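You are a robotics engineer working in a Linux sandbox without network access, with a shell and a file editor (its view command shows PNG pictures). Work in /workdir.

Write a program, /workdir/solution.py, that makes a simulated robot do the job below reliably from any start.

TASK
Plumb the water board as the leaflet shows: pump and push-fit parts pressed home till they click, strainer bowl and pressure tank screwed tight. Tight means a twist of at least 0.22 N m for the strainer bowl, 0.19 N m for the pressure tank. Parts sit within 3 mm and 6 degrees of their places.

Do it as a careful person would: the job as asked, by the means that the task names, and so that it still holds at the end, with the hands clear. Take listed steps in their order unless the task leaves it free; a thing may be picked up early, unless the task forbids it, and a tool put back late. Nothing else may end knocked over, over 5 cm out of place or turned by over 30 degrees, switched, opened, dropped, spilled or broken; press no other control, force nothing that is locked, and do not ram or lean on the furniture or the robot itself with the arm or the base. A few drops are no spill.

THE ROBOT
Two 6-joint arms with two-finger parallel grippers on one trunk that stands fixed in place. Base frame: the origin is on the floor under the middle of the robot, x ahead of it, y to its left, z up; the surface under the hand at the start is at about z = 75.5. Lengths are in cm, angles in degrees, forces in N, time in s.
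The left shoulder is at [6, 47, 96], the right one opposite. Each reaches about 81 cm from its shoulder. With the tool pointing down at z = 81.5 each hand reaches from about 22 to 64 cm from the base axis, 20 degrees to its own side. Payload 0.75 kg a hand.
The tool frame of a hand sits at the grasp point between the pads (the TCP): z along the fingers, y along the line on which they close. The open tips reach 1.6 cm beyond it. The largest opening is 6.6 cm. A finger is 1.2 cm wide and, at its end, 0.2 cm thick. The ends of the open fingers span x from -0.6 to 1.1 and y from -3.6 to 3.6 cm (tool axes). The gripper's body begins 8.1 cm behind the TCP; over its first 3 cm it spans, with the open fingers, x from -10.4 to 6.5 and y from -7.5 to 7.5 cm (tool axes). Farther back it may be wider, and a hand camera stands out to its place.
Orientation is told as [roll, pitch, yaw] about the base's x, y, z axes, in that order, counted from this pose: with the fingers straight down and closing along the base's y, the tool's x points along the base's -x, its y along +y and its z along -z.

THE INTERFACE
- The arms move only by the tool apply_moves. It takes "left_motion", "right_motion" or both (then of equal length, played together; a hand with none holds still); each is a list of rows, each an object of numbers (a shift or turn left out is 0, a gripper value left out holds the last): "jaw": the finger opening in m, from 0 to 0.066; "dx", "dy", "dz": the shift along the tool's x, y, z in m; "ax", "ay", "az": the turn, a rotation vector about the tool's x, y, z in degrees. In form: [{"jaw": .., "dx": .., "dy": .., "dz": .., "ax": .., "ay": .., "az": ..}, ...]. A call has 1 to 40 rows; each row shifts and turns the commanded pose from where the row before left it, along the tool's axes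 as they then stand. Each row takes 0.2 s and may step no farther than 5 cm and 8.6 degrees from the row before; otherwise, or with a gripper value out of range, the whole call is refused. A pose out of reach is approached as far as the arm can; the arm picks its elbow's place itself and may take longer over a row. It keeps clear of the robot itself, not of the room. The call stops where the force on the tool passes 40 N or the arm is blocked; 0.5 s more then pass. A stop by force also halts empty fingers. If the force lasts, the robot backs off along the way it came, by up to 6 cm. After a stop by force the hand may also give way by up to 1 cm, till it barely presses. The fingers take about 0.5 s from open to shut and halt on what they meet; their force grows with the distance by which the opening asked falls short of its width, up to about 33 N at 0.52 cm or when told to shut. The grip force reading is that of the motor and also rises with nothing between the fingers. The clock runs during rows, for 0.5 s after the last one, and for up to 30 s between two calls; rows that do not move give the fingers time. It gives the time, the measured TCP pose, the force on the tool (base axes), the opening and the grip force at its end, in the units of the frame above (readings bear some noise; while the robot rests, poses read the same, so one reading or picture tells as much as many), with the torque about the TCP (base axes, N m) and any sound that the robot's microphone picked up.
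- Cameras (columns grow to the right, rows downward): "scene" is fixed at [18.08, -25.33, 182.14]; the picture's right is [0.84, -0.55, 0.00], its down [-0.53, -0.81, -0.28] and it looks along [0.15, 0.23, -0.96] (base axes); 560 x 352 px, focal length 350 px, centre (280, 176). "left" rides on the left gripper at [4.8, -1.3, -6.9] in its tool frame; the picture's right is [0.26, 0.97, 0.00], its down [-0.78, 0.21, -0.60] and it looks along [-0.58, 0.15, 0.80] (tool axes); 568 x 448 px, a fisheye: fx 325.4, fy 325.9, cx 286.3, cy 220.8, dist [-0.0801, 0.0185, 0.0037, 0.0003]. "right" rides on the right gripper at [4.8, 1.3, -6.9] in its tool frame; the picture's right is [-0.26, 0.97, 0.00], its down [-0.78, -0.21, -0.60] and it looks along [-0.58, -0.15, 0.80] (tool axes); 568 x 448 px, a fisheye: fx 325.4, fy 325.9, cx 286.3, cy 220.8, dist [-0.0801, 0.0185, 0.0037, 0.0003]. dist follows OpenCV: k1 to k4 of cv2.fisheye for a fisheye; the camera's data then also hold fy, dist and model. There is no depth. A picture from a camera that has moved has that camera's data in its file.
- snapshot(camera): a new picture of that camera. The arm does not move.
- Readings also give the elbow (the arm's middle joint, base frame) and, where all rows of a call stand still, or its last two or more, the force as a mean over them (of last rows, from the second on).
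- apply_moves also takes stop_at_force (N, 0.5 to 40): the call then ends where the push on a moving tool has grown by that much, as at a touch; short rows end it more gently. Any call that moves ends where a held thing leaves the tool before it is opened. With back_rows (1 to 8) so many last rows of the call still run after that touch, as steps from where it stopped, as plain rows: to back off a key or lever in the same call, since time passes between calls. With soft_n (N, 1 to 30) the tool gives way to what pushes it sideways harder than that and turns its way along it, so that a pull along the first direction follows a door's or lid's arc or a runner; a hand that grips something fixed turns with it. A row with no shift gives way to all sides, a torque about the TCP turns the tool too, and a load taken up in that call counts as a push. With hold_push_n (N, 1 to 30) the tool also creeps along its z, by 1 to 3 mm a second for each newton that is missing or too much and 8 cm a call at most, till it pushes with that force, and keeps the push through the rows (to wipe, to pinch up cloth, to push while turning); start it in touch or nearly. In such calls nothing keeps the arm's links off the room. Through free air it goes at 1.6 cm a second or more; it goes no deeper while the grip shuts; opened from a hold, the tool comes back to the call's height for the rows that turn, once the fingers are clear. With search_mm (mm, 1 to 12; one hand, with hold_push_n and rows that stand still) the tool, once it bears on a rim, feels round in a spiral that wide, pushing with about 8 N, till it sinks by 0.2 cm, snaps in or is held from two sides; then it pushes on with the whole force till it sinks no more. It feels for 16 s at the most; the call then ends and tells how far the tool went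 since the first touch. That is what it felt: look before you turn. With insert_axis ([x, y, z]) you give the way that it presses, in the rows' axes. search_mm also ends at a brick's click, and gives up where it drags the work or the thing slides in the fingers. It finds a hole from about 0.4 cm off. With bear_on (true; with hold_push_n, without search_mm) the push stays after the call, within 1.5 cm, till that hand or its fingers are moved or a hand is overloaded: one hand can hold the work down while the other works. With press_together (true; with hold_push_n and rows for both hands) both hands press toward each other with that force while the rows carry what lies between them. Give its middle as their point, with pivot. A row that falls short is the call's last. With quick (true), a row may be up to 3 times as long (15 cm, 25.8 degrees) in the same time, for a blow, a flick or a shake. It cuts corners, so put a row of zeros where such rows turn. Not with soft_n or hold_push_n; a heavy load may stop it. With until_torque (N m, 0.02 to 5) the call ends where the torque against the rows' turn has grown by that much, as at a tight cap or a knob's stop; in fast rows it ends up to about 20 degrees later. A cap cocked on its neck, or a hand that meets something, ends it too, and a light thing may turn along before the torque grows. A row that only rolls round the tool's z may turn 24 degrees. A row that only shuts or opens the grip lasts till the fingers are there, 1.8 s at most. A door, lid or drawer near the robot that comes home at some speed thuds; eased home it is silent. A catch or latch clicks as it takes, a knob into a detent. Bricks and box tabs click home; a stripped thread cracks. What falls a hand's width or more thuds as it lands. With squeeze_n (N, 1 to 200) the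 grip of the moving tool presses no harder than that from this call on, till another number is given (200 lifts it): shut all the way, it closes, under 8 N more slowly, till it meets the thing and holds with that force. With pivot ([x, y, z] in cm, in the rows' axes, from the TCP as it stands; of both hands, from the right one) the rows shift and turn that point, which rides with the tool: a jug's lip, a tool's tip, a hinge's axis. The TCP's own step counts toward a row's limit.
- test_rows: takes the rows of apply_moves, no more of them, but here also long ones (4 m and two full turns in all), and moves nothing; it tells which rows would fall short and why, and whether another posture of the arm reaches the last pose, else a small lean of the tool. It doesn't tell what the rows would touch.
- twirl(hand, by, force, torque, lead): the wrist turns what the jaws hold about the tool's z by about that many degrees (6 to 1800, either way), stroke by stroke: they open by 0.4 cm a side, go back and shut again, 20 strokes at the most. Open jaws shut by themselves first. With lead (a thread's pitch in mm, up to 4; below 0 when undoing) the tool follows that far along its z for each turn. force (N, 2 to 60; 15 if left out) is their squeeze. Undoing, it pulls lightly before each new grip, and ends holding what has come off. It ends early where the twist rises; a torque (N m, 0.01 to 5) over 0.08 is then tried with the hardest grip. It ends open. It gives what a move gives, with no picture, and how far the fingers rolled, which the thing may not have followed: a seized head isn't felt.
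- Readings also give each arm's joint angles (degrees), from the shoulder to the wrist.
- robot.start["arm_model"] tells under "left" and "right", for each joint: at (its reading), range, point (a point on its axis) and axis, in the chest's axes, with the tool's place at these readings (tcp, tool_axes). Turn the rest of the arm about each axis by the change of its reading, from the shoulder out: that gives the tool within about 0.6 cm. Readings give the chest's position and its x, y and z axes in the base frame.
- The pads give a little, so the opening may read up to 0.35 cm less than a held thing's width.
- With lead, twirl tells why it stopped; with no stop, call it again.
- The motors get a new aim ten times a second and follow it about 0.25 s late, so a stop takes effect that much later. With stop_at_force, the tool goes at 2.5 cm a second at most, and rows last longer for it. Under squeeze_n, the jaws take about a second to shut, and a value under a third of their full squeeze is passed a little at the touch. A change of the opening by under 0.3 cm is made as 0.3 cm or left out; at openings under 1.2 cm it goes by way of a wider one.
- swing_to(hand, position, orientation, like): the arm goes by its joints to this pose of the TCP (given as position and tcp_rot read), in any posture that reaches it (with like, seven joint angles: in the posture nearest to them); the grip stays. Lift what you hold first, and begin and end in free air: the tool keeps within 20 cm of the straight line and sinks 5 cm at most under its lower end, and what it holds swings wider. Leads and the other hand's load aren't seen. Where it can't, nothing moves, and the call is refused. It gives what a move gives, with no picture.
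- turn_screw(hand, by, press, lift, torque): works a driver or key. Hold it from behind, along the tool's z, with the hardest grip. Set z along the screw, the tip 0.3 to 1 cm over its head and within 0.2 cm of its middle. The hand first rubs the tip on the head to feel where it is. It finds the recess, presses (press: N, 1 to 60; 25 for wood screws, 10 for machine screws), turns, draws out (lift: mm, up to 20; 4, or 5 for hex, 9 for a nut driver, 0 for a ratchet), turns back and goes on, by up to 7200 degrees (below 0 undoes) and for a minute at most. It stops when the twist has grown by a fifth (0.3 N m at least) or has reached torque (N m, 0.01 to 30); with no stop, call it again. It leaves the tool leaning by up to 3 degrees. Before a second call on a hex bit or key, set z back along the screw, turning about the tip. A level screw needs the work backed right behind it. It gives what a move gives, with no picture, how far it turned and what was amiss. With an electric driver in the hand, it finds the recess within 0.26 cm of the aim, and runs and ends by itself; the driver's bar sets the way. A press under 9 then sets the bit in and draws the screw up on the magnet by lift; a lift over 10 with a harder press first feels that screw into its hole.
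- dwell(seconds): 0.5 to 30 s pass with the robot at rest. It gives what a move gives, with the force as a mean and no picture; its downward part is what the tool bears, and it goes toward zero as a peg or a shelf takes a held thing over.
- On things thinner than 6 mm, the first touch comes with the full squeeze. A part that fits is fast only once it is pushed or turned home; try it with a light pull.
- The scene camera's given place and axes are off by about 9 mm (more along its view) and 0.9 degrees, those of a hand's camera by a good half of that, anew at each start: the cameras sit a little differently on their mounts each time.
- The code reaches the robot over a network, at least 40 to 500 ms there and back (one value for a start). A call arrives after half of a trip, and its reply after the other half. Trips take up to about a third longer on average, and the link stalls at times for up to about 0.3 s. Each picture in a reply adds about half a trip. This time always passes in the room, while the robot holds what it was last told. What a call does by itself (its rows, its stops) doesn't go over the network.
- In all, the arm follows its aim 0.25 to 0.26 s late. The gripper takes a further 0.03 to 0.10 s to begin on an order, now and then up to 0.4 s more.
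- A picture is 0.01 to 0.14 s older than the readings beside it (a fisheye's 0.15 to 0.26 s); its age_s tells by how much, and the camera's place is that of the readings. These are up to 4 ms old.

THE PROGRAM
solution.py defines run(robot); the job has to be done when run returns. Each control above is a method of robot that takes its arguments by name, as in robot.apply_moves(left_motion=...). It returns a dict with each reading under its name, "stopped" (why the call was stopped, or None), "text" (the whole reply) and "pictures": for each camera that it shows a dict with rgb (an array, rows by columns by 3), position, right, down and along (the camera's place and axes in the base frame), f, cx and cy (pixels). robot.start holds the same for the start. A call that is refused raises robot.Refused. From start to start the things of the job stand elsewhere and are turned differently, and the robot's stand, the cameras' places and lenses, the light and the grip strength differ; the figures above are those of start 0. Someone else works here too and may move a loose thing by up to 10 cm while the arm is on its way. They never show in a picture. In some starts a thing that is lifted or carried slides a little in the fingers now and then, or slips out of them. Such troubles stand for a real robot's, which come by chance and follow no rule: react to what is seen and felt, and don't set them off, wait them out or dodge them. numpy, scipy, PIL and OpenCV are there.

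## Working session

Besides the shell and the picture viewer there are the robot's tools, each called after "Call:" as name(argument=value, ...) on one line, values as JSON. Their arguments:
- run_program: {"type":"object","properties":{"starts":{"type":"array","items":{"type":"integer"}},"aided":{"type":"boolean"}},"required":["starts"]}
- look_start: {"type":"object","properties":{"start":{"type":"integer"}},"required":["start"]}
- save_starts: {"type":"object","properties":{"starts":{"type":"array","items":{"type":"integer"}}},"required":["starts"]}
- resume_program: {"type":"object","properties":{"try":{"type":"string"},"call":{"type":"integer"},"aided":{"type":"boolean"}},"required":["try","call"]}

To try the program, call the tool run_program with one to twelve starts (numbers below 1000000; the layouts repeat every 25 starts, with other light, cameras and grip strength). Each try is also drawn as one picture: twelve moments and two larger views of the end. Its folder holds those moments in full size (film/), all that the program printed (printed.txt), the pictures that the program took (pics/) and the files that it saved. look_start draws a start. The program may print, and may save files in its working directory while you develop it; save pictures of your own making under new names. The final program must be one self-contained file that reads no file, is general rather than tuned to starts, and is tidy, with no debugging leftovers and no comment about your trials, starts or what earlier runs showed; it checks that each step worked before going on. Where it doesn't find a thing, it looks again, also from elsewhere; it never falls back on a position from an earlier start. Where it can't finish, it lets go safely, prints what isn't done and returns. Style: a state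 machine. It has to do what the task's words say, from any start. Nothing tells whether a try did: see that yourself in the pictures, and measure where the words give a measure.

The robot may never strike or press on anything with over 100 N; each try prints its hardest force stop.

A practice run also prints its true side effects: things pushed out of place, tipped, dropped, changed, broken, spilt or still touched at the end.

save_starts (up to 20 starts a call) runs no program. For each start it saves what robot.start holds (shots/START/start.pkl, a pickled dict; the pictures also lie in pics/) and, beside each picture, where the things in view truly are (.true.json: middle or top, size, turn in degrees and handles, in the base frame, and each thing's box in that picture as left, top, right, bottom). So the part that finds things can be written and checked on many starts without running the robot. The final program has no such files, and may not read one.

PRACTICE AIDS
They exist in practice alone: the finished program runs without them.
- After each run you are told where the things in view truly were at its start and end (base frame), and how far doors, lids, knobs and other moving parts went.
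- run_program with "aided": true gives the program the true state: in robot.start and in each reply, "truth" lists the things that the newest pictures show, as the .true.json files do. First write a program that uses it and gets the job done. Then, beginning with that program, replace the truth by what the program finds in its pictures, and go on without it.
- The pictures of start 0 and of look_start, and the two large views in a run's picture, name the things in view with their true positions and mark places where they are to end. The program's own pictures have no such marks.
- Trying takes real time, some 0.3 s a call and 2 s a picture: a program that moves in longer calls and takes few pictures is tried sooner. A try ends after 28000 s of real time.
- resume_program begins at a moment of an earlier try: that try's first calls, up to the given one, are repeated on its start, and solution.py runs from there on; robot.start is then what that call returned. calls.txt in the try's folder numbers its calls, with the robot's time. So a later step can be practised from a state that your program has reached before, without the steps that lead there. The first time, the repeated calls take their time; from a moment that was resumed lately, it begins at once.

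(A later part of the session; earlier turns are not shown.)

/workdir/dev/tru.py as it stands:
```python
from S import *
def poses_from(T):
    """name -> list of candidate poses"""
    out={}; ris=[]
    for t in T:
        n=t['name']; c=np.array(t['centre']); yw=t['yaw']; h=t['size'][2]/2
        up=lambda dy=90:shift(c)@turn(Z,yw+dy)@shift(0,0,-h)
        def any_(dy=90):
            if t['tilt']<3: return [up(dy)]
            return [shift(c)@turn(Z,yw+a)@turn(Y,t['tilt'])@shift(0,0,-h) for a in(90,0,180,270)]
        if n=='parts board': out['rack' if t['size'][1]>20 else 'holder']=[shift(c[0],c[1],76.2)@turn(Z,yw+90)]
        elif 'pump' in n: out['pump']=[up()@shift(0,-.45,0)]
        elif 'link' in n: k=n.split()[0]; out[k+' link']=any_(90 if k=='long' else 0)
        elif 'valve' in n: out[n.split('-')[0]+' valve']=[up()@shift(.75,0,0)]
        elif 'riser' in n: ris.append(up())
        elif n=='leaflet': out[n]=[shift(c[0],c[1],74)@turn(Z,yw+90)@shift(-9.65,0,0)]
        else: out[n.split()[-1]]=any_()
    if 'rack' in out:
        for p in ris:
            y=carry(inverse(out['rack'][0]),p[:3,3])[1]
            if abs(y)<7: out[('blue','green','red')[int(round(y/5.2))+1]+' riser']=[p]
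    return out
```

```bash
cd /workdir; cat src/50_arm*; cat src/35_jobs*
```

```text
# ---------------------------------------------------------------- the arms

UPPER_ARM, FOREARM, HAND, BEND = np.hypot(30, 6), 30.0, 19.97, np.degrees(np.arctan2(30, 6))
FINGERS_DOWN = np.diag([-1.0, 1.0, -1.0])
WRIST_TO_TOOL = shift(HAND, 0, 0) @ turn(Y, -90) @ pose(FINGERS_DOWN)
JOINT_LIMITS = np.array([(-100, -85, 17, -165, 14, -168), (110, 71.3, 152, 165, 112, 168)], float)
PLAY = np.array([0.13, 1.15, 0.3, 0.08, 0.25, 0.17])           # degrees that friction holds each joint back
COMPLIANCE = np.array([0.27, 0.3, 0.19, 1.2, 0.6, 2.5])        # degrees that each joint gives per N m
ERROR_SPREAD = np.array([0.8, 0.4, 0.7, 2.8, 1.8, 2.4, 0.5, 0.3, 0.3, 0.3, 0.3, 0.2, 0.2, 0.08, 0.08, 0.08])
SHOULDER = np.eye(6)[1]
OPEN, FINGERTIP = 6.6, 1.6


def finger_shape(side):
    blade = [(x, side * y, z) for z, xs, ys in ((1.6, (-0.085, 0.955), (0, 0.01)), (-4, (-1.97, 2.05), (0.48, 2.59)))
             for x in xs for y in ys]
    return Shape([Hull(blade, BLACK), Rod((1.6, side * 0.54, -4), (1.6, side * 2.6, -4), 0.6, BLACK, trust=-1),
                  box((-2.6, 2.4), (side * 0.7, side * 3.3), (-9, -3.95), BLACK, trust=-1)], 0.12)


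FINGERS = {side: finger_shape(side) for side in (-1, 1)}


def finger_bodies(tool, width):
    return [Body('finger', shape, tool @ shift(0, side * width / 2, 0)) for side, shape in FINGERS.items()]


PALM = Shape([box((-2.6, 2.6), (-7.5, 7.5), (-12, -8), BLACK, trust=-1), box((2.6, 6.5), (-3, 3), (-12, -6.9), BLACK, trust=-1),
              Rod((0, 0, -9), (0, 0, -23), 3.6, BLACK, trust=-1)])


def finger_balls(width):
    """Balls (x, y, z, radius) that fill both fingers, in the tool frame."""
    balls = []
    for z in (1.5, 1.0, 0.4, -0.3, -1.2, -2.3, -3.6, -5.2, -7.0):
        back = 1.6 - z
        radius = min(0.08 + 0.16 * back, 1.15)
        xs = np.linspace(max(-0.085 - 0.336 * back, -2.7) + radius, 0.955 + 0.21 * back - radius, 3)
        balls += [(x, side * (width / 2 + 0.07 * back + radius), z, radius) for x in xs for side in (-1, 1)]
    return np.array(balls)


PALM_BALLS = np.array([(x, y, z, 1.1) for x in (-1.7, 1.7) for y in (-6.7, 6.7) for z in (-9, -10.6)]
                      + [(0, y, -9.9, 2.4) for y in (-5.7, -2.85, 0, 2.85, 5.7)]
                      + [(4.7, -1, -8, 2.1), (4.7, 1, -8, 2.1), (3.2, 0, -11, 2.3), (-8.2, -0.9, -12, 2.9), (-8.2, 0.9, -12, 2.9),
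                         (-4.2, 0, -13, 2.7), (0, 0, -13.5, 3.4), (0, 0, -17, 3.3), (0, 0, -20, 3.8)])


def hand_balls(width):
    return np.vstack([finger_balls(width), PALM_BALLS])


def placed(poses, balls):
    centres = carry(poses, balls[:, :3])
    return np.concatenate([centres, np.broadcast_to(balls[:, 3:], centres.shape[:-1] + (1,))], -1)


class Arm:
    """Kinematics of one arm. Joint angles are as read; poses are true unless they are called nominal."""

    def __init__(self, side, start):
        self.side, self.sign = side, 1 if side == 'right' else -1
        self.shoulder = np.array(start['chest position']) + (5.97, -47 * self.sign, 0.03)
        self.error = np.zeros(len(ERROR_SPREAD))
        self.load, self.grip, self.handle, self.bias = None, None, None, np.eye(4)
        self.read(start)
        self.trim = np.zeros(6)
        self.aim, self.aim_known = self.joints + self.lag(self.joints), False
        self.stated_mount = inverse(self.nominal(self.joints)) @ View(start['pictures'][side]).pose
        self.mount = self.stated_mount

    def read(self, reply):
        joints = np.delete(reply[f'{self.side}_joint angles'], 2)
        position = self.nominal(joints)[:3, 3]
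        rates = self.jacobian(joints, position)[3:]
        miss = reply[f'{self.side}_position'] - position
        self.joints = joints + rates.T @ np.linalg.solve(rates @ rates.T + 0.1 * np.eye(3), miss)
        self.width = reply[f'{self.side}_width']
        self.force = np.array(reply[f'{self.side}_contact_force'])
        self.torque = np.array(reply[f'{self.side}_ft_torque'])
        self.follow()

    def follow(self):
        """Keeps the load with the hand."""
        if self.load:
            self.load.pose = self.tool @ inverse(self.grip)

    def _links(self, joints):
        q = np.moveaxis(np.asarray(joints, float), -1, 0)
        upper = shift(self.shoulder) @ turn(Z, self.sign * q[0]) @ turn(Y, q[1] - BEND)
        elbow = upper @ shift(UPPER_ARM, 0, 0) @ turn(Y, q[2] - 90 + BEND)
        wrist = elbow @ shift(FOREARM, 0, 0) @ turn(X, self.sign * q[3])
        return elbow, wrist, wrist @ turn(Y, q[4]) @ turn(X, self.sign * q[5]) @ WRIST_TO_TOOL

    def nominal(self, joints):
        return self._links(joints)[2]

    def nominal_joints(self, tools):
        hand = tools @ inverse(WRIST_TO_TOOL)
        wrist = hand[..., :3, 3] - self.shoulder
        reach = norm(wrist)
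        rise = np.degrees(np.arcsin(wrist[..., 2] / reach))
        upper, lower = (np.degrees(np.arccos(np.clip((a * a + reach ** 2 - b * b) / (2 * a * reach), -1, 1)))
                        for a, b in ((UPPER_ARM, FOREARM), (FOREARM, UPPER_ARM)))
        m = inverse(turn(Z, heading(wrist)) @ turn(Y, lower - rise)) @ hand
        wrist_angles = np.degrees([self.sign * np.arctan2(m[..., 1, 0], -m[..., 2, 0]),
                                   np.arccos(np.clip(m[..., 0, 0], -1, 1)),
                                   self.sign * np.arctan2(m[..., 0, 1], m[..., 0, 2])])
        return np.stack([self.sign * heading(wrist), BEND - rise - upper, 90 - BEND + upper + lower, *wrist_angles], -1)

    def _ends(self, error):
        """How the arm's foot and its hand sit differently from the drawing."""
        foot = nudged(shift(self.shoulder), np.r_[error[9:11], 0, error[6:9]]) @ shift(-self.shoulder)
        return foot, nudged(np.eye(4), np.r_[error[11:13], 0, error[13:16]])

    def forward(self, joints, error=None):
        error = self.error if error is None else error
        foot, hand = self._ends(error)
        return foot @ self.nominal(joints + error[:6]) @ hand

    def solve(self, tools):
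        foot, hand = self._ends(self.error)
        return self.nominal_joints(inverse(foot) @ tools @ inverse(hand)) - self.error[:6]

    @property
    def tool(self):
        return self.forward(self.joints)

    @staticmethod
    def slack(joints):
        """Degrees left to the nearest joint limit."""
        return np.minimum(joints - JOINT_LIMITS[0], JOINT_LIMITS[1] - joints).min(-1)

    def jacobian(self, joints, point):
        """The turn of the hand (degrees) and the shift of a point on it for a degree at each joint."""
        elbow, wrist, tool = self._links(joints)
        axes = np.array([self.sign * Z, elbow[:3, 1], elbow[:3, 1], self.sign * wrist[:3, 0], wrist[:3, 1],
                         self.sign * tool[:3, 2]])
        origins = np.array([self.shoulder, self.shoulder, elbow[:3, 3]] + 3 * [wrist[:3, 3]])
        return np.c_[axes, np.radians(np.cross(axes, point - origins))].T

    def give(self, joints, force, point, torque=(0, 0, 0)):
        """How far the aim must lie beyond the joints for the hand to exert this force and torque."""
        return COMPLIANCE * (np.r_[torque, np.degrees(force) / 100] @ self.jacobian(joints, point))

    def softness(self, point, axis):
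        """How far a point of the hand gives along the axis for each newton."""
        return axis @ self.jacobian(self.joints, point)[3:] @ self.give(self.joints, axis, point)

    def arc(self, point):
        """How a point of the hand moves as the shoulder sinks by a degree."""
        return self.jacobian(self.joints, point)[3:, 1]

    def lag(self, joints):
        """How far the aim lies beyond the joints at rest, friction aside."""
        tool = self.nominal(joints)
        sag = np.array([0, -0.027 * norm(tool[:2, 3] - self.shoulder[:2]), -0.2, 0, -0.1, 0])
        return sag + self.trim + self.give(joints, (self.load.weight if self.load else 0) * Z, tool[:3, 3])

    @property
    def strain(self):
        """How far the aim pulls each joint against its friction and against what the hand touches."""
        return self.aim - self.joints - self.lag(self.joints)

    def learn(self, slid):
        """Corrects the lag after a move in free air. slid is the way of each joint that has just slid slowly."""
        excess = self.strain - np.where(slid, PLAY * slid, np.clip(self.strain, -PLAY, PLAY))
        self.trim = np.clip(self.trim + 0.3 * excess, -0.9, 0.9)

    def balls(self, joints, width):
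        """Balls that fill the hand and the arm at each of a stack of postures."""
        elbow, wrist, _ = self._links(joints)
        along = np.array([(x, 0, 0, 3.6) for x in (0, 6, 12, 18, 24)])
        return np.concatenate([placed(self.forward(joints), hand_balls(width)), placed(elbow, along)], -2)

    def rows_to(self, aims, pace=1.0):
        """Rows that take the aim through these postures, none longer than pace times the limit."""
        rows = []
        for aim in aims:
            count = max(1, int(np.ceil(norm(aim - self.aim) / 30 / pace)))
            while True:
                poses = self.nominal(self.aim + np.linspace(0, 1, count + 1)[:, None] * (aim - self.aim))
                steps = inverse(poses[:-1]) @ poses[1:]
                turns = Rotation.from_matrix(steps[:, :3, :3]).as_rotvec(degrees=True)
                excess = max(norm(steps[:, :3, 3]).max() / 4.9, norm(turns).max() / 8.5) / pace
                if excess <= 1:
                    break
                count = max(count + 1, int(count * excess))
            rows += [dict(zip(('dx', 'dy', 'dz', 'ax', 'ay', 'az'), map(float, (*step[:3, 3] / 100, *rotation))))
                     for step, rotation in zip(steps, turns)]
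            self.aim = aim
        return rows
# ---------------------------------------------------------------- parts, their grips and their seats

PAD = np.array([0.4, 0.0, 0.9])          # the middle of the finger pads, in the tool frame
LEANS, SPINS = np.arange(0, 181, 10), np.arange(0, 360, 10)

FIX, PASS, SHIFT = range(3)              # what a grip is good for at best: fixing a part, handing it over, or moving it
ASKEW, ENDWISE = (-30, 30), (75, 105)


class Handle(typing.NamedTuple):
    """A round stretch of a part where it may be gripped.

    bite is how far the fingertips pass its middle, and play how much wider they open. In a tight
    spot the grip may slide along it, and close at a slant in the given range. With a radius it is
    the wall of a ring round the axis. With a rise the hand comes down to it more steeply than it points.
    """

    middle: tuple
    axis: np.ndarray
    diameter: float
    bite: float = 0.7
    cost: float = 0
    use: int = FIX
    slide: float = 0
    slant: tuple = (-4, 4)
    play: float = 1.4
    radius: float = 0
    rise: float = 0

    @property
    def opening(self):
        return min(self.diameter + self.play, OPEN)


def grip_poses(handle, spin, lean, roll, bite, slide=0, slant=0, shove=0):
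    """Poses of the tool in the part's frame; shove is how far off their middle the pads take it. Each number may be an array."""
    def along(axis, lengths):
        return translations(np.atleast_1d(lengths)[:, None] * axis)

    return (frame(handle.axis, across(handle.axis)[0], handle.middle) @ along(Z, slide) @ turn(Z, spin) @ shift(handle.radius * Y)
            @ turn(X, slant) @ turn(Y, 180 - lean) @ turn(Z, roll) @ along(X, shove - PAD[0]) @ along(Z, bite - FINGERTIP))


class Part(Body):
    """A loose part.

    seat is its place in the board's frame, depth how far it sinks into that place, and joint how it
    is fixed there. folds tells how often it looks the same in a full turn about its z; 0 means round.
    """

    def __init__(self, name, shape, seat, depth, joint, handles, folds=0, pinch=(0, 200), weight=0.2, two_ended=False,
                 faint=0.4, sink=0.5, push=24):
        super().__init__(name, shape)
        self.seat, self.depth, self.joint, self.handles = seat, depth, joint, handles
        self.folds, self.pinch, self.weight, self.two_ended = folds, pinch, weight, two_ended
        self.faint, self.sink, self.push, self.leans = faint, sink, push * (joint == 'push'), False
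        self.threaded, self.fitted, self.turned, self.setbacks = False, False, 0, 0

    def grips(self):
        """The grips that close squarely on the middle of a handle, with the spins about it side by side."""
        kinds = [(h, lean, roll) for h in self.handles if h.use != SHIFT for lean in LEANS for roll in (0, 180)]
        return Grips(self, np.concatenate([grip_poses(h, SPINS, lean, roll, h.bite) for h, lean, roll in kinds]),
                     [h for h, _, _ in kinds for _ in SPINS], 1 if self.folds else len(SPINS))

    @property
    def sole(self):
        """Points round the part's lower end."""
        return self.shape.marks[self.shape.marks[:, 2] < 0.1]

    @property
    def broad(self):
        return np.ptp(self.sole, axis=0).max() > 6

    def holds(self, width, handle):
        """Whether fingers that stop at this width have the handle between them."""
        return max(0.4 * handle.diameter, self.pinch[0] + 0.05) < width < handle.diameter + 0.4


class Grips:
    """Ways to hold a part, as poses of the tool in its frame. Runs of stride grips differ by a spin that doesn't show."""

    def __init__(self, part, poses, handles, stride=1):
        self.poses, self.handles, self.stride = poses, handles, stride
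        self.widths, self.openings, self.costs, self.uses, self.rises = np.array(
            [(h.diameter, h.opening, h.cost, h.use, h.rise) for h in handles], float).reshape(-1, 5).T
        for width, opening in set(zip(self.widths, self.openings)):
            chosen = np.flatnonzero((self.widths == width) & (self.openings == opening))
            for jaw, back in ((width + 0.3, 0), (opening, 0), (opening, 1.5), (opening, 3)):
                balls = placed(self.poses[chosen[::stride]] @ shift(0, 0, -back), hand_balls(jaw))
                gaps = part.shape.distance(balls[..., :3].reshape(-1, 3), 4.0).reshape(balls.shape[:2]) - balls[..., 3]
                self.costs[chosen[np.repeat(gaps.min(1), stride) < 0]] = np.inf

    def beside(self, grip, width, wanted=True):
        """The cost of each grip for a second hand, while a first one holds the part with this grip."""
        costs, first = np.full(len(self.costs), np.inf), placed(grip, np.vstack([hand_balls(width), finger_balls(width + 1)]))
        for second in np.unique(self.widths):
            chosen = np.flatnonzero(np.isfinite(self.costs) & (self.widths == second) & wanted
                                    & (angle(self.poses[:, :3, 2], grip[:3, 2]) > 45))
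            for part in np.array_split(chosen, len(chosen) // 100 + 1):
                balls = placed(self.poses[part], np.vstack([hand_balls(second), finger_balls(second + 1.4)]))
                costs[part] = tightness(ball_gaps(balls, first) - 0.15) * 2
        return costs


def make_parts():
    """The parts in the leaflet's order."""
    def port(name, z):
        return shift(MANIFOLD_X, PORTS[name], z)

    def link(name, span, colour, seat):
        handles = [Handle((0, 0, 4.05), Y, 1.16, 0.9, slide=span / 2 - 2.9, slant=ASKEW)]
        for y in (-span / 2, span / 2):
            handles += [Handle((0, y, 3.2), Z, 2.06, 0.7, 1, PASS, 1.0, (-15, 15)),
                        Handle((0, y, 0.7), Z, 1.16, 0.7, 1, PASS, 0.3, ASKEW),
                        Handle((0, y - np.sign(y), 4.05), Y, 2.06, 0.7, 1, SHIFT, 0.8, (-15, 15))]
        return Part(name, link_shape(span, colour), seat, 1.7, 'push', handles, folds=2)

    stem = PORT_TOP - 1.72
    parts = [
        Part('pump', pump_shape(), shift(*CRADLE, 0), 0.8, 'push',
             [Handle((0, 0.2, 3.68), Y, 4.88, 1.2, slide=0.5), Handle((0, -4.5, 3.68), Y, 4.88, 1.2, 8, SHIFT, 2)],
             folds=1, weight=3, faint=0.28, sink=0.12, push=38),
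        Part('ring', ring_shape(), shift(*STRAINER, 2.22), 1.7, 'drop',
             [Handle((0, 0, 0.2), Z, 0.4, bite, cost, radius=2.32) for bite, cost in ((0.45, 0), (0.14, 6))],
             pinch=(0, 12), two_ended=True),
        Part('screen', screen_shape(), shift(*STRAINER, 2.6), 0.9, 'set',
             [Handle((0, 0, 3.2), Z, 2.3, slide=0.4), Handle((0, 0, 0.8), Z, 2.3, 0.7, 1, PASS, 0.4),
              Handle((0, 0, 2), Z, 4.0, 0.7, 2, SHIFT, 0, ENDWISE)], pinch=(0, 8), two_ended=True),
        Part('bowl', bowl_shape(), shift(*STRAINER, 2.5), 1.0, 'screw', [Handle((0, 0, 3.2), Z, 4.7, 1.0, slide=0.5)],
             faint=0.3, sink=-0.2),
        link('short link', 7.5, BLACK, shift(MANIFOLD_X - 3.75, PORTS['link'], stem) @ turn(Z, 90)),
        link('long link', 9.0, PAINTS['blue'], shift(OUTLET[0], OUTLET[1] - 4.5, stem)),
        Part('tank', tank_shape(), port('tank', 3.03), 1.05, 'screw',
             [Handle((0, 0, z), Z, 5.58, 1.2, cost, slide=0.7) for z, cost in ((9.3, 0.5), (7.0, 0), (4.5, 1))]
             + [Handle((0, 0, 0.45), Z, 1.56, 0.9, 8, SHIFT, 0.15, (-10, 10)),
                Handle((0, 0, 12.95), Z, 0.84, 0.9, 9, SHIFT, 0, (-10, 10))], weight=1.5, sink=0.2),
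        Part('stop', stop_shape(), port('stop', stem), 1.7, 'push',
             [Handle((0, 0, 2.65), Z, 1.8, 0.55, slant=(-15, 15)), Handle((0, 0, 0.7), Z, 1.18, 0.5, 1, PASS, 0.2, ASKEW),
              Handle((0, 0, 1.65), Z, 3.3, 0.55, 2, SHIFT, 0, ENDWISE)]),
        Part('gauge', gauge_shape(), port('gauge', stem), 1.7, 'push',
             [Handle((0, 0, 3.8), Z, 4.2, 0.8, slide=0.3), Handle((0, 0, 0.8), Z, 1.16, 0.7, 1, PASS, 0.3)], weight=0.6)]
    parts += [Part(f'{colour} riser', riser_shape(PAINTS[colour]), port(colour, stem), 1.7, 'push',
                   [Handle((0, 0, 4.6), Z, 1.18, 0.9, slide=0.8), Handle((0, 0, 3.4), Z, 1.18, 0.9, 0.5, slant=ASKEW),
                    Handle((0, 0, 1.4), Z, 1.18, 0.9, 0.5, PASS, 0.8)], two_ended=True)
              for colour in ('green', 'red', 'blue')]
    parts += [Part(f'{colour} valve', valve_shape(PAINTS[colour]), port(colour, stem + 4.5), 1.7, 'push',
                   [Handle((0, 0, 4.5), Z, 2.16, 0.8, slide=0.4), Handle((0, 0, 1.1), Z, 2.16, 0.7, 1, PASS, 0.4)], folds=1)
              for colour in ('green', 'red', 'blue')]
    return parts
```

```bash
cd /workdir; cat src/65_plan*; cat dev/wrap.py; cat dev/exp_full.py; cat tmp/w.py
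```

```text
# ---------------------------------------------------------------- choosing grips and viewpoints

APPROACH, HOVER = 6.5, 3.0               # free way before a grip, and over a seat's mouth
SIGHT = unit((-0.3, 0, 0.95))            # a line of sight that the fingers leave free, in the tool frame
LOOKS = np.array([turn(Z, h) @ turn(Y, -tilt) @ pose(FINGERS_DOWN) @ turn(Z, roll)
                  for tilt in (0, 15, 30, 45, 58) for h in (range(-90, 91, 18) if tilt else [0])
                  for roll in (0, 45, -45, 90, -90, 180)])
MEETING = np.array([36.0, 0.0, 100.0])
TUMBLES = np.array([pose(r, MEETING) for r in Rotation.random(600, random_state=0).as_matrix()])
GRAZE = -0.12                            # how far the hand's padded outline may reach into things, if it must
HANDING, LAYING = 9, 12                  # the cost of a handover, and of laying a part down

# A way to go on with a held part: where the part is to be brought, and with which grip the other hand takes it there.
Way = collections.namedtuple('Way', 'cost kind place index')


def awkwardness(joints):
    """A cost for postures that are stretched out, twisted or near a joint's limit; infinite out of reach."""
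    slack = Arm.slack(joints)
    stretch = np.maximum(75 - joints[..., 2], 0) / 24
    cost = 10 / np.maximum(slack, 1) + np.abs(joints[..., 3]) / 90 + np.abs(joints[..., 5]) / 200 + stretch ** 2
    return np.where(slack > 1.5, cost, np.inf)


def tightness(gaps, least=GRAZE):
    """A cost for passing close by something; high for grazing it, and infinite for a gap under the least."""
    return np.where(gaps > 0.03, 1.5 / (np.maximum(gaps, 0) + 0.25), np.where(gaps > least, 15 - 60 * gaps, np.inf))


def backed(tools, distance, rise=0):
    """Poses so far back from these, and higher by rise for each centimetre."""
    moved = tools @ shift(0, 0, -distance)
    moved[..., 2, 3] += distance * rise
    return moved


def floor_gaps(tools, width):
    """How high the hand stays over the level z = 0."""
    balls = placed(tools, hand_balls(width))
    return (balls[..., 2] - balls[..., 3]).min(-1)


def strokes(costs):
    """How many spins in a row can be reached when turning clockwise from each spin."""
    reachable, counts = np.isfinite(costs), np.zeros(costs.shape)
    going = reachable.copy()
    for k in range(1, len(SPINS)):
        going &= np.roll(reachable, k, -1)
        counts += going
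    return counts


class Planner:
    """Finds ways to hold and to see things that are in reach and keep clear."""

    def __init__(self, rig, board):
        self.rig, self.board = rig, board

    def efforts(self, arm, tools, widths, moves, skip, push=0, least=GRAZE):
        """The cost of pushing down so hard at each tool pose, with the hand also passing through the moves from it."""
        joints = arm.solve(tools)
        leads = COMPLIANCE[1] * push * norm(tools[:, :2, 3] - arm.shoulder[:2]) / 100
        costs, gaps = awkwardness(joints + leads[:, None] * SHOULDER), np.full(len(tools), 3.0)
        stages = [joints] + [arm.solve(moved) for moved in moves]
        for stage in stages[1:]:
            costs[(arm.slack(stage) < -1) | (np.abs(stage - joints).max(-1) > 50)] = np.inf
        for stage in stages:
            for width in np.unique(widths):
                chosen = np.flatnonzero(np.isfinite(costs) & (widths == width) & (gaps > least))
                if len(chosen):
                    gaps[chosen] = np.minimum(gaps[chosen], self.rig.gaps(arm.balls(stage[chosen], width), skip))
        return costs + tightness(gaps, least)

    def pick_costs(self, arm, part, grips, least=GRAZE):
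        costs, valid = grips.costs.copy(), np.isfinite(grips.costs)
        tools = part.pose @ grips.poses[valid]
        moves = [backed(tools, back, grips.rises[valid]) for back in (APPROACH / 2, APPROACH)] + [shift(0, 0, HOVER + 1) @ tools]
        costs[valid] += (self.efforts(arm, tools, grips.openings[valid], moves, [part], least=least)
                         + angle(tools[:, :3, 2], -Z) / 60)
        return costs

    def odd_grips(self, arm, part, handle, roll):
        """Breeds grips that are shallow, slanted or off the handle's middle, for a part in a tight spot."""
        random = np.random.default_rng(part.setbacks)
        low, high = np.transpose([(0, 360), (0, 180), sorted((0.25, handle.bite)), (-handle.slide, handle.slide), handle.slant,
                                  (-0.27, 0.27), (0, 1)])

        def poses(genes):
            return grip_poses(handle, *genes.T[:2], roll, *genes.T[2:6])

        def variant(bite, _, slant, shove, rise):
            skew = 5 * round(abs(slant - np.mean(handle.slant)) / 5)
            width = handle.diameter / np.cos(np.radians(skew)) + 1.1 * np.tan(np.radians(skew))
            cost = handle.cost + 1 + skew / 12 + 3 * abs(handle.bite - bite) + 2 * abs(shove) + rise
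            return handle._replace(diameter=width, cost=cost, use=SHIFT if skew > 5 else handle.use, play=0.8, rise=rise)

        genes = low + (high - low) * random.random((40000, 7)) ** (1, 1, 3, 1, 1, 1, 1)
        tools = part.pose @ poses(genes)
        genes = genes[(tools[:, 2, 2] < -0.3) & np.isfinite(awkwardness(arm.solve(tools)))][:1000]
        for spread in (0.3, 0.25, 0.2, 0.15, 0.1, 0.05, 0):
            grips = Grips(part, poses(genes), [variant(*each[2:]) for each in genes])
            if not spread or not len(genes):
                return grips
            best = genes[cheapest(self.pick_costs(arm, part, grips, -1.2), 25)]
            young = np.repeat(best, 8, 0) + spread * np.r_[25, 25, (high - low)[2:]] * random.normal(size=(8 * len(best), 7))
            young[:, 2:] = np.clip(young[:, 2:], low[2:], high[2:])
            genes = np.vstack([best, young])

    def fixing_costs(self, arm, part, grips, widths):
        """The cost of fixing the part with each grip, at each of the spins that its seat allows."""
        spins = np.arange(0, 360, 360 / part.folds if part.folds else 10 if part.joint == 'screw' else 5)
        seats = self.board.pose @ part.seat @ turn(Z, spins)
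        tools = (seats @ grips[:, None]).reshape(-1, 4, 4)
        above = shift(0, 0, part.depth + HOVER) @ tools
        if part.joint == 'drop':
            tools = shift(0, 0, part.depth + 0.5) @ tools
        moves = [tools @ shift(0, 0, -APPROACH / 2), above]
        widths = np.minimum(np.repeat(widths, len(seats)) + 0.8, OPEN)
        costs = self.efforts(arm, tools, widths, moves, [part], part.push).reshape(len(grips), len(seats))
        if part.joint == 'screw':
            counts = strokes(costs)
            costs = np.where(counts >= 3, costs + 50 / (counts + 1), np.inf)
        lean = angle(grips[:, :3, 2], -Z)[:, None]
        return costs + (lean / 35) ** 2 + (lean / 55) ** 8, seats

    def seat_costs(self, part):
        """For each arm, the cost of fixing the part with each of its grips."""
        grips, result = part.grips, {}
        for arm in self.rig.arms:
            costs = np.where(grips.uses == FIX, grips.costs, np.inf)[::grips.stride]
            valid = np.flatnonzero(np.isfinite(costs))
            chosen = valid * grips.stride
            costs[valid] += self.fixing_costs(arm, part, grips.poses[chosen], grips.widths[chosen])[0].min(1)
            result[arm] = np.repeat(costs, grips.stride)
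        return result

    def ways_on(self, arm, part, grip, handle, seats):
        """Yields the ways to go on from a grip, the simplest first. Each comes after the least that it can cost."""
        yield 0
        if handle.use == FIX:
            costs, places = self.fixing_costs(arm, part, grip[None], [handle.diameter])
            yield Way(costs.min(), 'fix', places[costs.argmin()], None)
        if handle.use != SHIFT:
            yield HANDING + 4
            yield self.passing(arm, part, grip, handle.diameter, seats[self.rig.other(arm)] + HANDING)
        yield LAYING + 6
        yield self.resting_place(arm, part, grip, handle.diameter, seats)
        if handle.use != SHIFT:
            yield 2 * HANDING + 8
            costs = np.full(len(seats[arm]), np.inf)
            for index in cheapest(seats[arm], 3):
                back = part.grips.beside(part.grips.poses[index], part.grips.widths[index])
                costs = np.minimum(costs, part.grips.costs + back + seats[arm][index])
            yield self.passing(arm, part, grip, handle.diameter, costs + 2 * HANDING)

    def way_on(self, *held, limit=np.inf, depth=4):
        """The cheapest way on, if there is one under the limit among the first few kinds."""
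        best = Way(limit, None, None, None)
        for way in self.ways_on(*held):
            if isinstance(way, Way):
                best = min(best, way, key=lambda each: each.cost)
            elif way >= best.cost or (depth := depth - 1) < 0:
                break
        return best

    def pick_for(self, part):
        """The arm, the grip and the handle to pick the part up with, minding what has to follow."""
        seats, picks, best = self.seat_costs(part), [], (np.inf, None, None, None)
        for arm in self.rig.arms:
            costs = self.pick_costs(arm, part, part.grips)
            index = (costs + seats[arm]).argmin()
            if costs[index] + seats[arm][index] < best[0]:
                best = costs[index] + seats[arm][index], arm, part.grips, index
            picks += [(costs[k], arm, part.grips, k) for k in varied(costs, 30)]
        if min([pick[0] for pick in picks], default=np.inf) > 7:
            for arm, handle, roll in itertools.product(self.rig.arms, part.handles, (0, 180)):
                grips = self.odd_grips(arm, part, handle, roll)
                costs = self.pick_costs(arm, part, grips)
                picks += [(costs[k], arm, grips, k) for use in (FIX, PASS, SHIFT)
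                          for k in cheapest(np.where(grips.uses == use, costs, np.inf), 1)]
        for rank, (cost, arm, grips, index) in enumerate(sorted(picks, key=lambda pick: pick[0])):
            way = self.way_on(arm, part, grips.poses[index], grips.handles[index], seats, limit=best[0] - cost,
                              depth=4 if rank < 4 else 2)
            if way.kind:
                best = cost + way.cost, arm, grips, index
        if best[1] is None:
            raise Trouble(f'no grip on the {part.name} is in reach')
        _, arm, grips, index = best
        return arm, grips.poses[index], grips.handles[index]

    def passing(self, giver, part, grip, width, costs):
        """The best handover, given what each grip will cost the taker afterwards."""
        taker, grips, best = self.rig.other(giver), part.grips, Way(np.inf, None, None, None)
        costs = costs + grips.beside(grip, width, costs < costs.min() + 12)
        giving = awkwardness(giver.solve(TUMBLES @ grip))
        places, giving = TUMBLES[np.isfinite(giving)], giving[np.isfinite(giving)]
        for index in cheapest(costs, 25):
            tools = places @ grips.poses[index]
            taking = awkwardness(taker.solve(tools)) + awkwardness(taker.solve(tools @ shift(0, 0, -APPROACH)))
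            total = costs[index] + giving + taking / 2
            for k in cheapest(np.where(total < best.cost, total, np.inf), 3):
                first, second = (arm.balls(arm.solve(tool), width) for arm, tool in ((giver, places[k] @ grip), (taker, tools[k])))
                if self.rig.gaps(np.vstack([first, second]), [part]) > 1.5 and ball_gaps(first[-8:], second[-8:]) > 1:
                    best = Way(total[k], 'pass', places[k], index)
                    break
        return best

    def swing_range(self, arm, tool, axis_point):
        """How far the open hand can turn each way from this pose, round an upright axis."""
        ends = []
        for way in (-1, 1):
            angles = way * np.arange(0, 340, 5)
            joints = arm.solve(turn_about(axis_point, Z, angles) @ tool)
            gaps = self.rig.gaps(arm.balls(joints, min(arm.handle.diameter + 1.1, OPEN)), [arm.load])
            free = (arm.slack(joints) > 4) & (gaps > 0.15)
            free = free[1:] & (np.abs(np.diff(joints, axis=0)).max(1) < 20)
            ends.append(angles[np.cumprod(free).sum()])
        return ends

    def resting_place(self, arm, part, grip, width, seats):
        """The best place on the table or the board to lay the part down, for a better grip afterwards."""
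        rig, grips, best = self.rig, part.grips, Way(np.inf, None, None, None)
        spots = carry(self.board.pose, grid(np.arange(-16, 17, 3), np.arange(-54, 55, 3), [0]))
        spots[:, 2] = np.where(self.board.distance(spots - Z, 1.0) < 0, BOARD_TOP, TABLE)
        spots = spots[rig.gaps(np.c_[spots + 2 * Z, np.zeros(len(spots))][:, None], [part]) > 1.9]
        moves = (translations(spots)[:, None] @ turn(Z, np.arange(0, 360, 30))).reshape(-1, 4, 4)
        for rest in resting_poses(part):
            rests = rest @ turn(Z, np.arange(part.folds) * 360 / part.folds if part.folds else SPINS)
            rest = rests[floor_gaps(rests @ grip, width + 1).argmax()]
            if floor_gaps(rest @ grip, width + 1) < -0.3 or carry(rest, part.shape.middle)[2] > 5:
                continue
            places = moves @ rest
            costs = LAYING + awkwardness(arm.solve(places @ grip))
            places, costs = places[np.isfinite(costs)], costs[np.isfinite(costs)]
            handy = np.minimum(*(norm(places[:, :2, 3] - each.shoulder[:2] - (32, 20 * each.sign)) for each in rig.arms))
            again = min(each.min() for each in seats.values()) + 2 * HANDING + handy / 8
            for taker in rig.arms:
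                taking = seats[taker] + tightness(floor_gaps(rest @ grips.poses, grips.openings.max()))
                for index in cheapest(taking, 24):
                    again = np.minimum(again, taking[index] + awkwardness(taker.solve(places @ grips.poses[index])))
            for k in cheapest(np.where(costs + again < best.cost, costs + again, np.inf), 150):
                marks = carry(places[k], part.shape.marks)
                under = np.c_[marks[:, :2], np.full(len(marks), BOARD_TOP - 1)]
                room = min(rig.gaps(np.c_[marks + 2 * Z, np.zeros(len(marks))], [part]) - 1.4,
                           rig.gaps(arm.balls(arm.solve(shift(Z) @ places[k] @ grip), width + 1), [part]))
                if room > 0.4 and np.ptp((self.board.distance(under, 1.0) < 0) * 1) == 0:
                    best = Way(costs[k] + again[k], 'lay', places[k], None)
                    break
        return best

    def viewpoint(self, arm, target, distances, merit, skip=(), clear=3):
        """A posture whose camera has a free view of the target. merit gives a cost for lines of sight.

        Things within clear of the target may be in the way.
        """
        other = self.rig.other(arm)
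        looks = turn(Z, heading(target - arm.shoulder)) @ LOOKS
        tools = np.concatenate([shift(target) @ looks @ shift(-arm.mount[:3, 3] - d * SIGHT) for d in distances])
        joints = arm.solve(tools)
        sights = target - carry(tools, arm.mount[:3, 3])
        costs = awkwardness(joints) + np.abs(joints - arm.joints).max(1) / 150 + merit(sights)
        for chosen in np.array_split(cheapest(costs, 240), 6):
            if len(chosen):
                lines = target - unit(sights[chosen])[:, None] * np.linspace(clear, norm(sights[chosen]) - 3, 10).T[..., None]
                lines = np.concatenate([lines, np.zeros(lines.shape[:2] + (1,))], -1)
                free = np.minimum(self.rig.gaps(lines, skip), ball_gaps(lines, other.balls(other.joints, other.width)))
                room = self.rig.clearance(arm, joints[chosen], OPEN)
                total = costs[chosen] + tightness(free) + tightness(room - 2.2) / 2
                if np.isfinite(total.min()):
                    return joints[chosen[total.argmin()]]
        raise Trouble(f'no free view for the {arm.side} camera')


def cheapest(costs, count):
    """Indices of the lowest finite costs."""
    order = np.argsort(costs)[:count]
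    return order[np.isfinite(costs[order])]


def varied(costs, count):
    """Indices of the cheapest grips, no two of which differ in their spin alone."""
    spins = costs.reshape(-1, len(SPINS))
    kinds = cheapest(spins.min(1), count)
    return kinds * len(SPINS) + spins[kinds].argmin(1)
"""dev wrapper: logging, pictures, checkpoints"""
import S
from S import *
from tru import poses_from
class Rec:
    def __init__(s,robot,n=0):
        s._r=robot; s.start=robot.start; s.Refused=robot.Refused; s.n=n; s.last=robot.start; s.truth=None; s.f=open('moves.txt','w'); s.g=open('aims.txt','w')
    def __getattr__(s,name):
        def f(**kw):
            r=getattr(s._r,name)(**kw); s.n+=1
            if name!='snapshot': s.last=r
            if r.get('truth'): s.truth=r['truth']
            if name=='apply_moves' and JOB[0] is not None:
                h='left' if 'left_motion' in kw else 'right'; a=getattr(JOB[0].rig,h)
                s.g.write(json.dumps([s.n,h,len(kw[h+'_motion']),a.aim.round(3).tolist(),r[h+'_joint angles'],r[h+'_position'],a.load.name if a.load else '',a.aim_known,sys._getframe(2).f_code.co_name,sys._getframe(3).f_code.co_name,sys._getframe(4).f_code.co_name,bool(r['stopped'])])+'\n'); s.g.flush()
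            if name=='apply_moves':
                h='left' if 'left_motion' in kw else 'right'
                s.f.write(f"{s.n} {h} {len(kw.get(h+'_motion',[]))} t{r['time']} {r[h+'_position']} F{r[h+'_contact_force']} T{r[h+'_ft_torque']} w{r[h+'_width']} g{r[h+'_gripper_force']} {r['stopped']} "+str({k:v for k,v in r.items() if not k.startswith(('left_','right_','chest')) and k not in('text','time','pictures','stopped','truth')})+'\n'); s.f.flush()
            return r
        return f
LOG=[None]; JOB=[None]; NP=[0]
def fmt(v):
    if isinstance(v,(float,np.floating)): return f'{v:.2f}'
    if isinstance(v,np.ndarray): return '['+' '.join(f'{x:.2f}' for x in v.ravel())+']'
    return str(v)
def trace(*words,**k):
    job=JOB[0]; fit=k.pop('fit',None)
    if fit is not None:
        sh,c=fit.support(); k=dict(share=sh,n=int(c),**k); NP[0]+=1; k['pic']=NP[0]
        if words[0]=='spot' and job.rig.robot.truth: k['err']=versus(job,fit.things[0])
        vs=list(dict.fromkeys(o.view for o in fit.outlines))
        if vs: os.makedirs('fits',exist_ok=True); cv2.imwrite(f'fits/{NP[0]:03d}.jpg',tile([draw(v,fit.outlines,1.5,text=f'{NP[0]} {v.arm.side} {words[0]} {fit.support(view=v)[0]:.2f}') for v in vs],len(vs))[...,::-1].copy())
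    LOG[0].write(f'{job.rig.robot.n:4d} '+' '.join(map(fmt,words))+' '+' '.join(f'{a}={fmt(b)}' for a,b in k.items())+'\n'); LOG[0].flush()
S.trace=trace
def dump(job,state):
    r=job.rig.robot; job.rig.robot=None
    keep=[(p,p.__dict__.pop('grips',None)) for p in job.parts]
    os.makedirs('ck',exist_ok=True); pickle.dump((job,state),open(f'ck/{r.n}.pkl','wb'))
    job.rig.robot=r
    for p,g in keep:
        if g is not None: p.grips=g
def refresh(job,parts):
    old={p.name:p for p in job.parts}; job.parts=[old[q.name] for q in parts]
    for p,q in zip(job.parts,parts):
        for a,v in q.__dict__.items():
            if a not in('pose','fitted','leans','threaded','setbacks','turned') or not hasattr(p,a): setattr(p,a,v)
    job.__dict__.setdefault('beside',np.zeros(2))
    for b in job.rig.bodies: b.shape.__dict__.setdefault('clear',False)
    job.stands=tuple(b for b in job.rig.bodies if b.name in('rack','holder'))
def begin(robot,cls,ck=None):
    LOG[0]=open('log.txt','w')
    if ck is None: job=cls(Rec(robot)); state='survey'
    else:
        run,n=ck; job,state=pickle.load(open(f'/workdir/runs/{run}/ck/{n}.pkl','rb')); job.__class__=cls; job.rig.robot=Rec(robot,n)
        refresh(job,make_parts())
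        job.board.shape=board_shape(); job.__dict__.setdefault('trouble',None)
    JOB[0]=job
    return job,state
def snap(job):
    for p in job.parts:
        if p.pose is None or p.leans: continue
        low=carry(p.pose,p.shape.edges(p.shape.middle+1000*Y)[0])[:,2].min()
        levels=np.array([74,76.2,77.0,74.5,74.4,75.2] if abs(p.pose[2,2])>.9 and ('link' in p.name or 'riser' in p.name or p.name in('ring','tank')) else [74,76.2])
        if p.name=='ring': levels=np.array([77.0])
        p.pose=shift(0,0,levels[np.abs(levels-low).argmin()]-low)@p.pose
def start_no(): return int(os.getcwd().split('start')[-1])
def quick(robot,cls):
    """skips the survey if an earlier run of this start has one"""
    import glob
    for f in sorted(glob.glob(f'/workdir/runs/*_start{start_no()}/ck/42.pkl'))[::-1]:
        run=f.split('/')[3]
        if int(run[:3])<33 or not os.path.exists(f) or os.path.samefile(f'/workdir/runs/{run}','.'): continue
        job,state=begin(robot,cls,(run,42)); job.rig.robot.n=0
        for arm in job.rig.arms:
            arm.read(robot.start); arm.aim,arm.aim_known=arm.joints+arm.lag(arm.joints),False
        job.rig.robot.n=1000; snap(job); job.rig.bodies[1].shape=wall_shape()
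        return job,'choose'
    return begin(robot,cls)
def enter(job,state):
    dump(job,state.__name__); trace('==',state.__name__,job.part and job.part.name,t=float(job.rig.robot.last['time']),cpu=time.process_time(),real=time.strftime('%H:%M:%S'))
def truth_of(job,name):
    return [(t['centre'],t['tilt'],t['yaw']) for t in job.rig.robot.truth or [] if name in t['name']]
def versus(job,part):
    out=[]
    for t in job.rig.robot.truth or []:
        if part.name.split()[-1] in t['name']:
            c=carry(part.pose,{'pump':(0,.45,0)}.get(part.name,(-.75*('valve' in part.name),0,0))+t['size'][2]/2*Z)
            out.append((norm(c-t['centre']),fmt(c-t['centre'])+f" tilt {angle(part.pose[:3,2],Z):.1f}/{t['tilt']}"))
    return min(out)[1] if out else '-'
from wrap import *
import wrap as W, traceback
class J(Job):
    def step(self,state):
        nxt=Job.step(self,state)
        if nxt==self.finish and not all(p.fitted for p in self.parts) and self.board.pose is not None:
            part=self.part; trace('SKIP',part.name,truth_of(self,part.name.split()[-1])); self.finish()
            for a in self.rig.arms: a.load=None
            part.fitted=True
            if part.pose is None: part.pose=shift(0,200,0)
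            self.seat=None
            return self.choose
        return nxt
def run(robot):
    S.PATIENCE=4
    job,state=quick(robot,J); state=getattr(job,state)
    try:
        while state:
            W.enter(job,state); state=job.step(state)
    except Exception:
        trace('CRASH',traceback.format_exc()[-600:].replace('\n',' | ')); raise
import sys,re,json
# w.py RUN start from to [regex-to-drop]: merged log + moves
run,s,a,b=sys.argv[1],sys.argv[2],int(sys.argv[3]),int(sys.argv[4]); drop=sys.argv[5] if len(sys.argv)>5 else 'anchor|creep|sink'; mv=len(sys.argv)>6
d=f'runs/{run}_start{s}'; out=[]
if mv:
  for l in open(d+'/aims.txt'):
    r=json.loads(l)
    if a<=r[0]<=b: q=r[4][:2]+r[4][3:]; out.append((r[0],0,f"{r[0]} >{r[1][0]} {r[2]} {r[9]}/{r[10]} q{','.join(f'{x:.0f}' for x in q)} a-q {','.join(f'{x-y:.1f}' for x,y in zip(r[3],q))}"+('' if r[7] else ' ?')+(' STOP' if r[-1] else '')))
for l in open(d+'/log.txt'):
    m=re.match(r' *(\d+) (.*)',l)
    if m and a<=int(m[1])<=b and not re.match(drop,m[2]):
        l=l.strip()
        l=re.sub(r'handle=Handle\(middle=(\([^)]*\)).*?diameter=([\d.]{1,4}).*?use=(\d).*?rise=([\d.]{1,3})?[^ ]*',r'h\1 d\2 u\3 r\4',l.replace('np.float64(',''))
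        l=re.sub(r' tilt=\[(\S+) (\S+) \S+\]',lambda m:f' t{float(m[1]):.1f},{float(m[2]):.1f}',l)
        l=re.sub(r' F=\[(\S+) (\S+) (\S+)\]',lambda m:' F'+','.join(f'{float(x):.0f}' for x in m.groups()),l)
        l=re.sub(r'T=\[\S+ \S+ (\S+)\]',r'Tz\1',l); l=re.sub(r' s=$','',l)
        l=re.sub(r'(strain|trim|step|q)=\[([^]]*)\]',lambda m:m[1][:3]+'='+','.join(f'{float(x):.1f}' for x in m[2].split()),l)
        l=re.sub(r'\b0\.(\d)',r'.\1',l); l=re.sub(r' t=\S+ cpu.*|xy=|share=|the |; commanded.*| \(the readings.*','',l)
        out.append((int(m[1]),1,l[:150]))
for o in sorted(out,key=lambda o:o[:2]): print(o[2])
```

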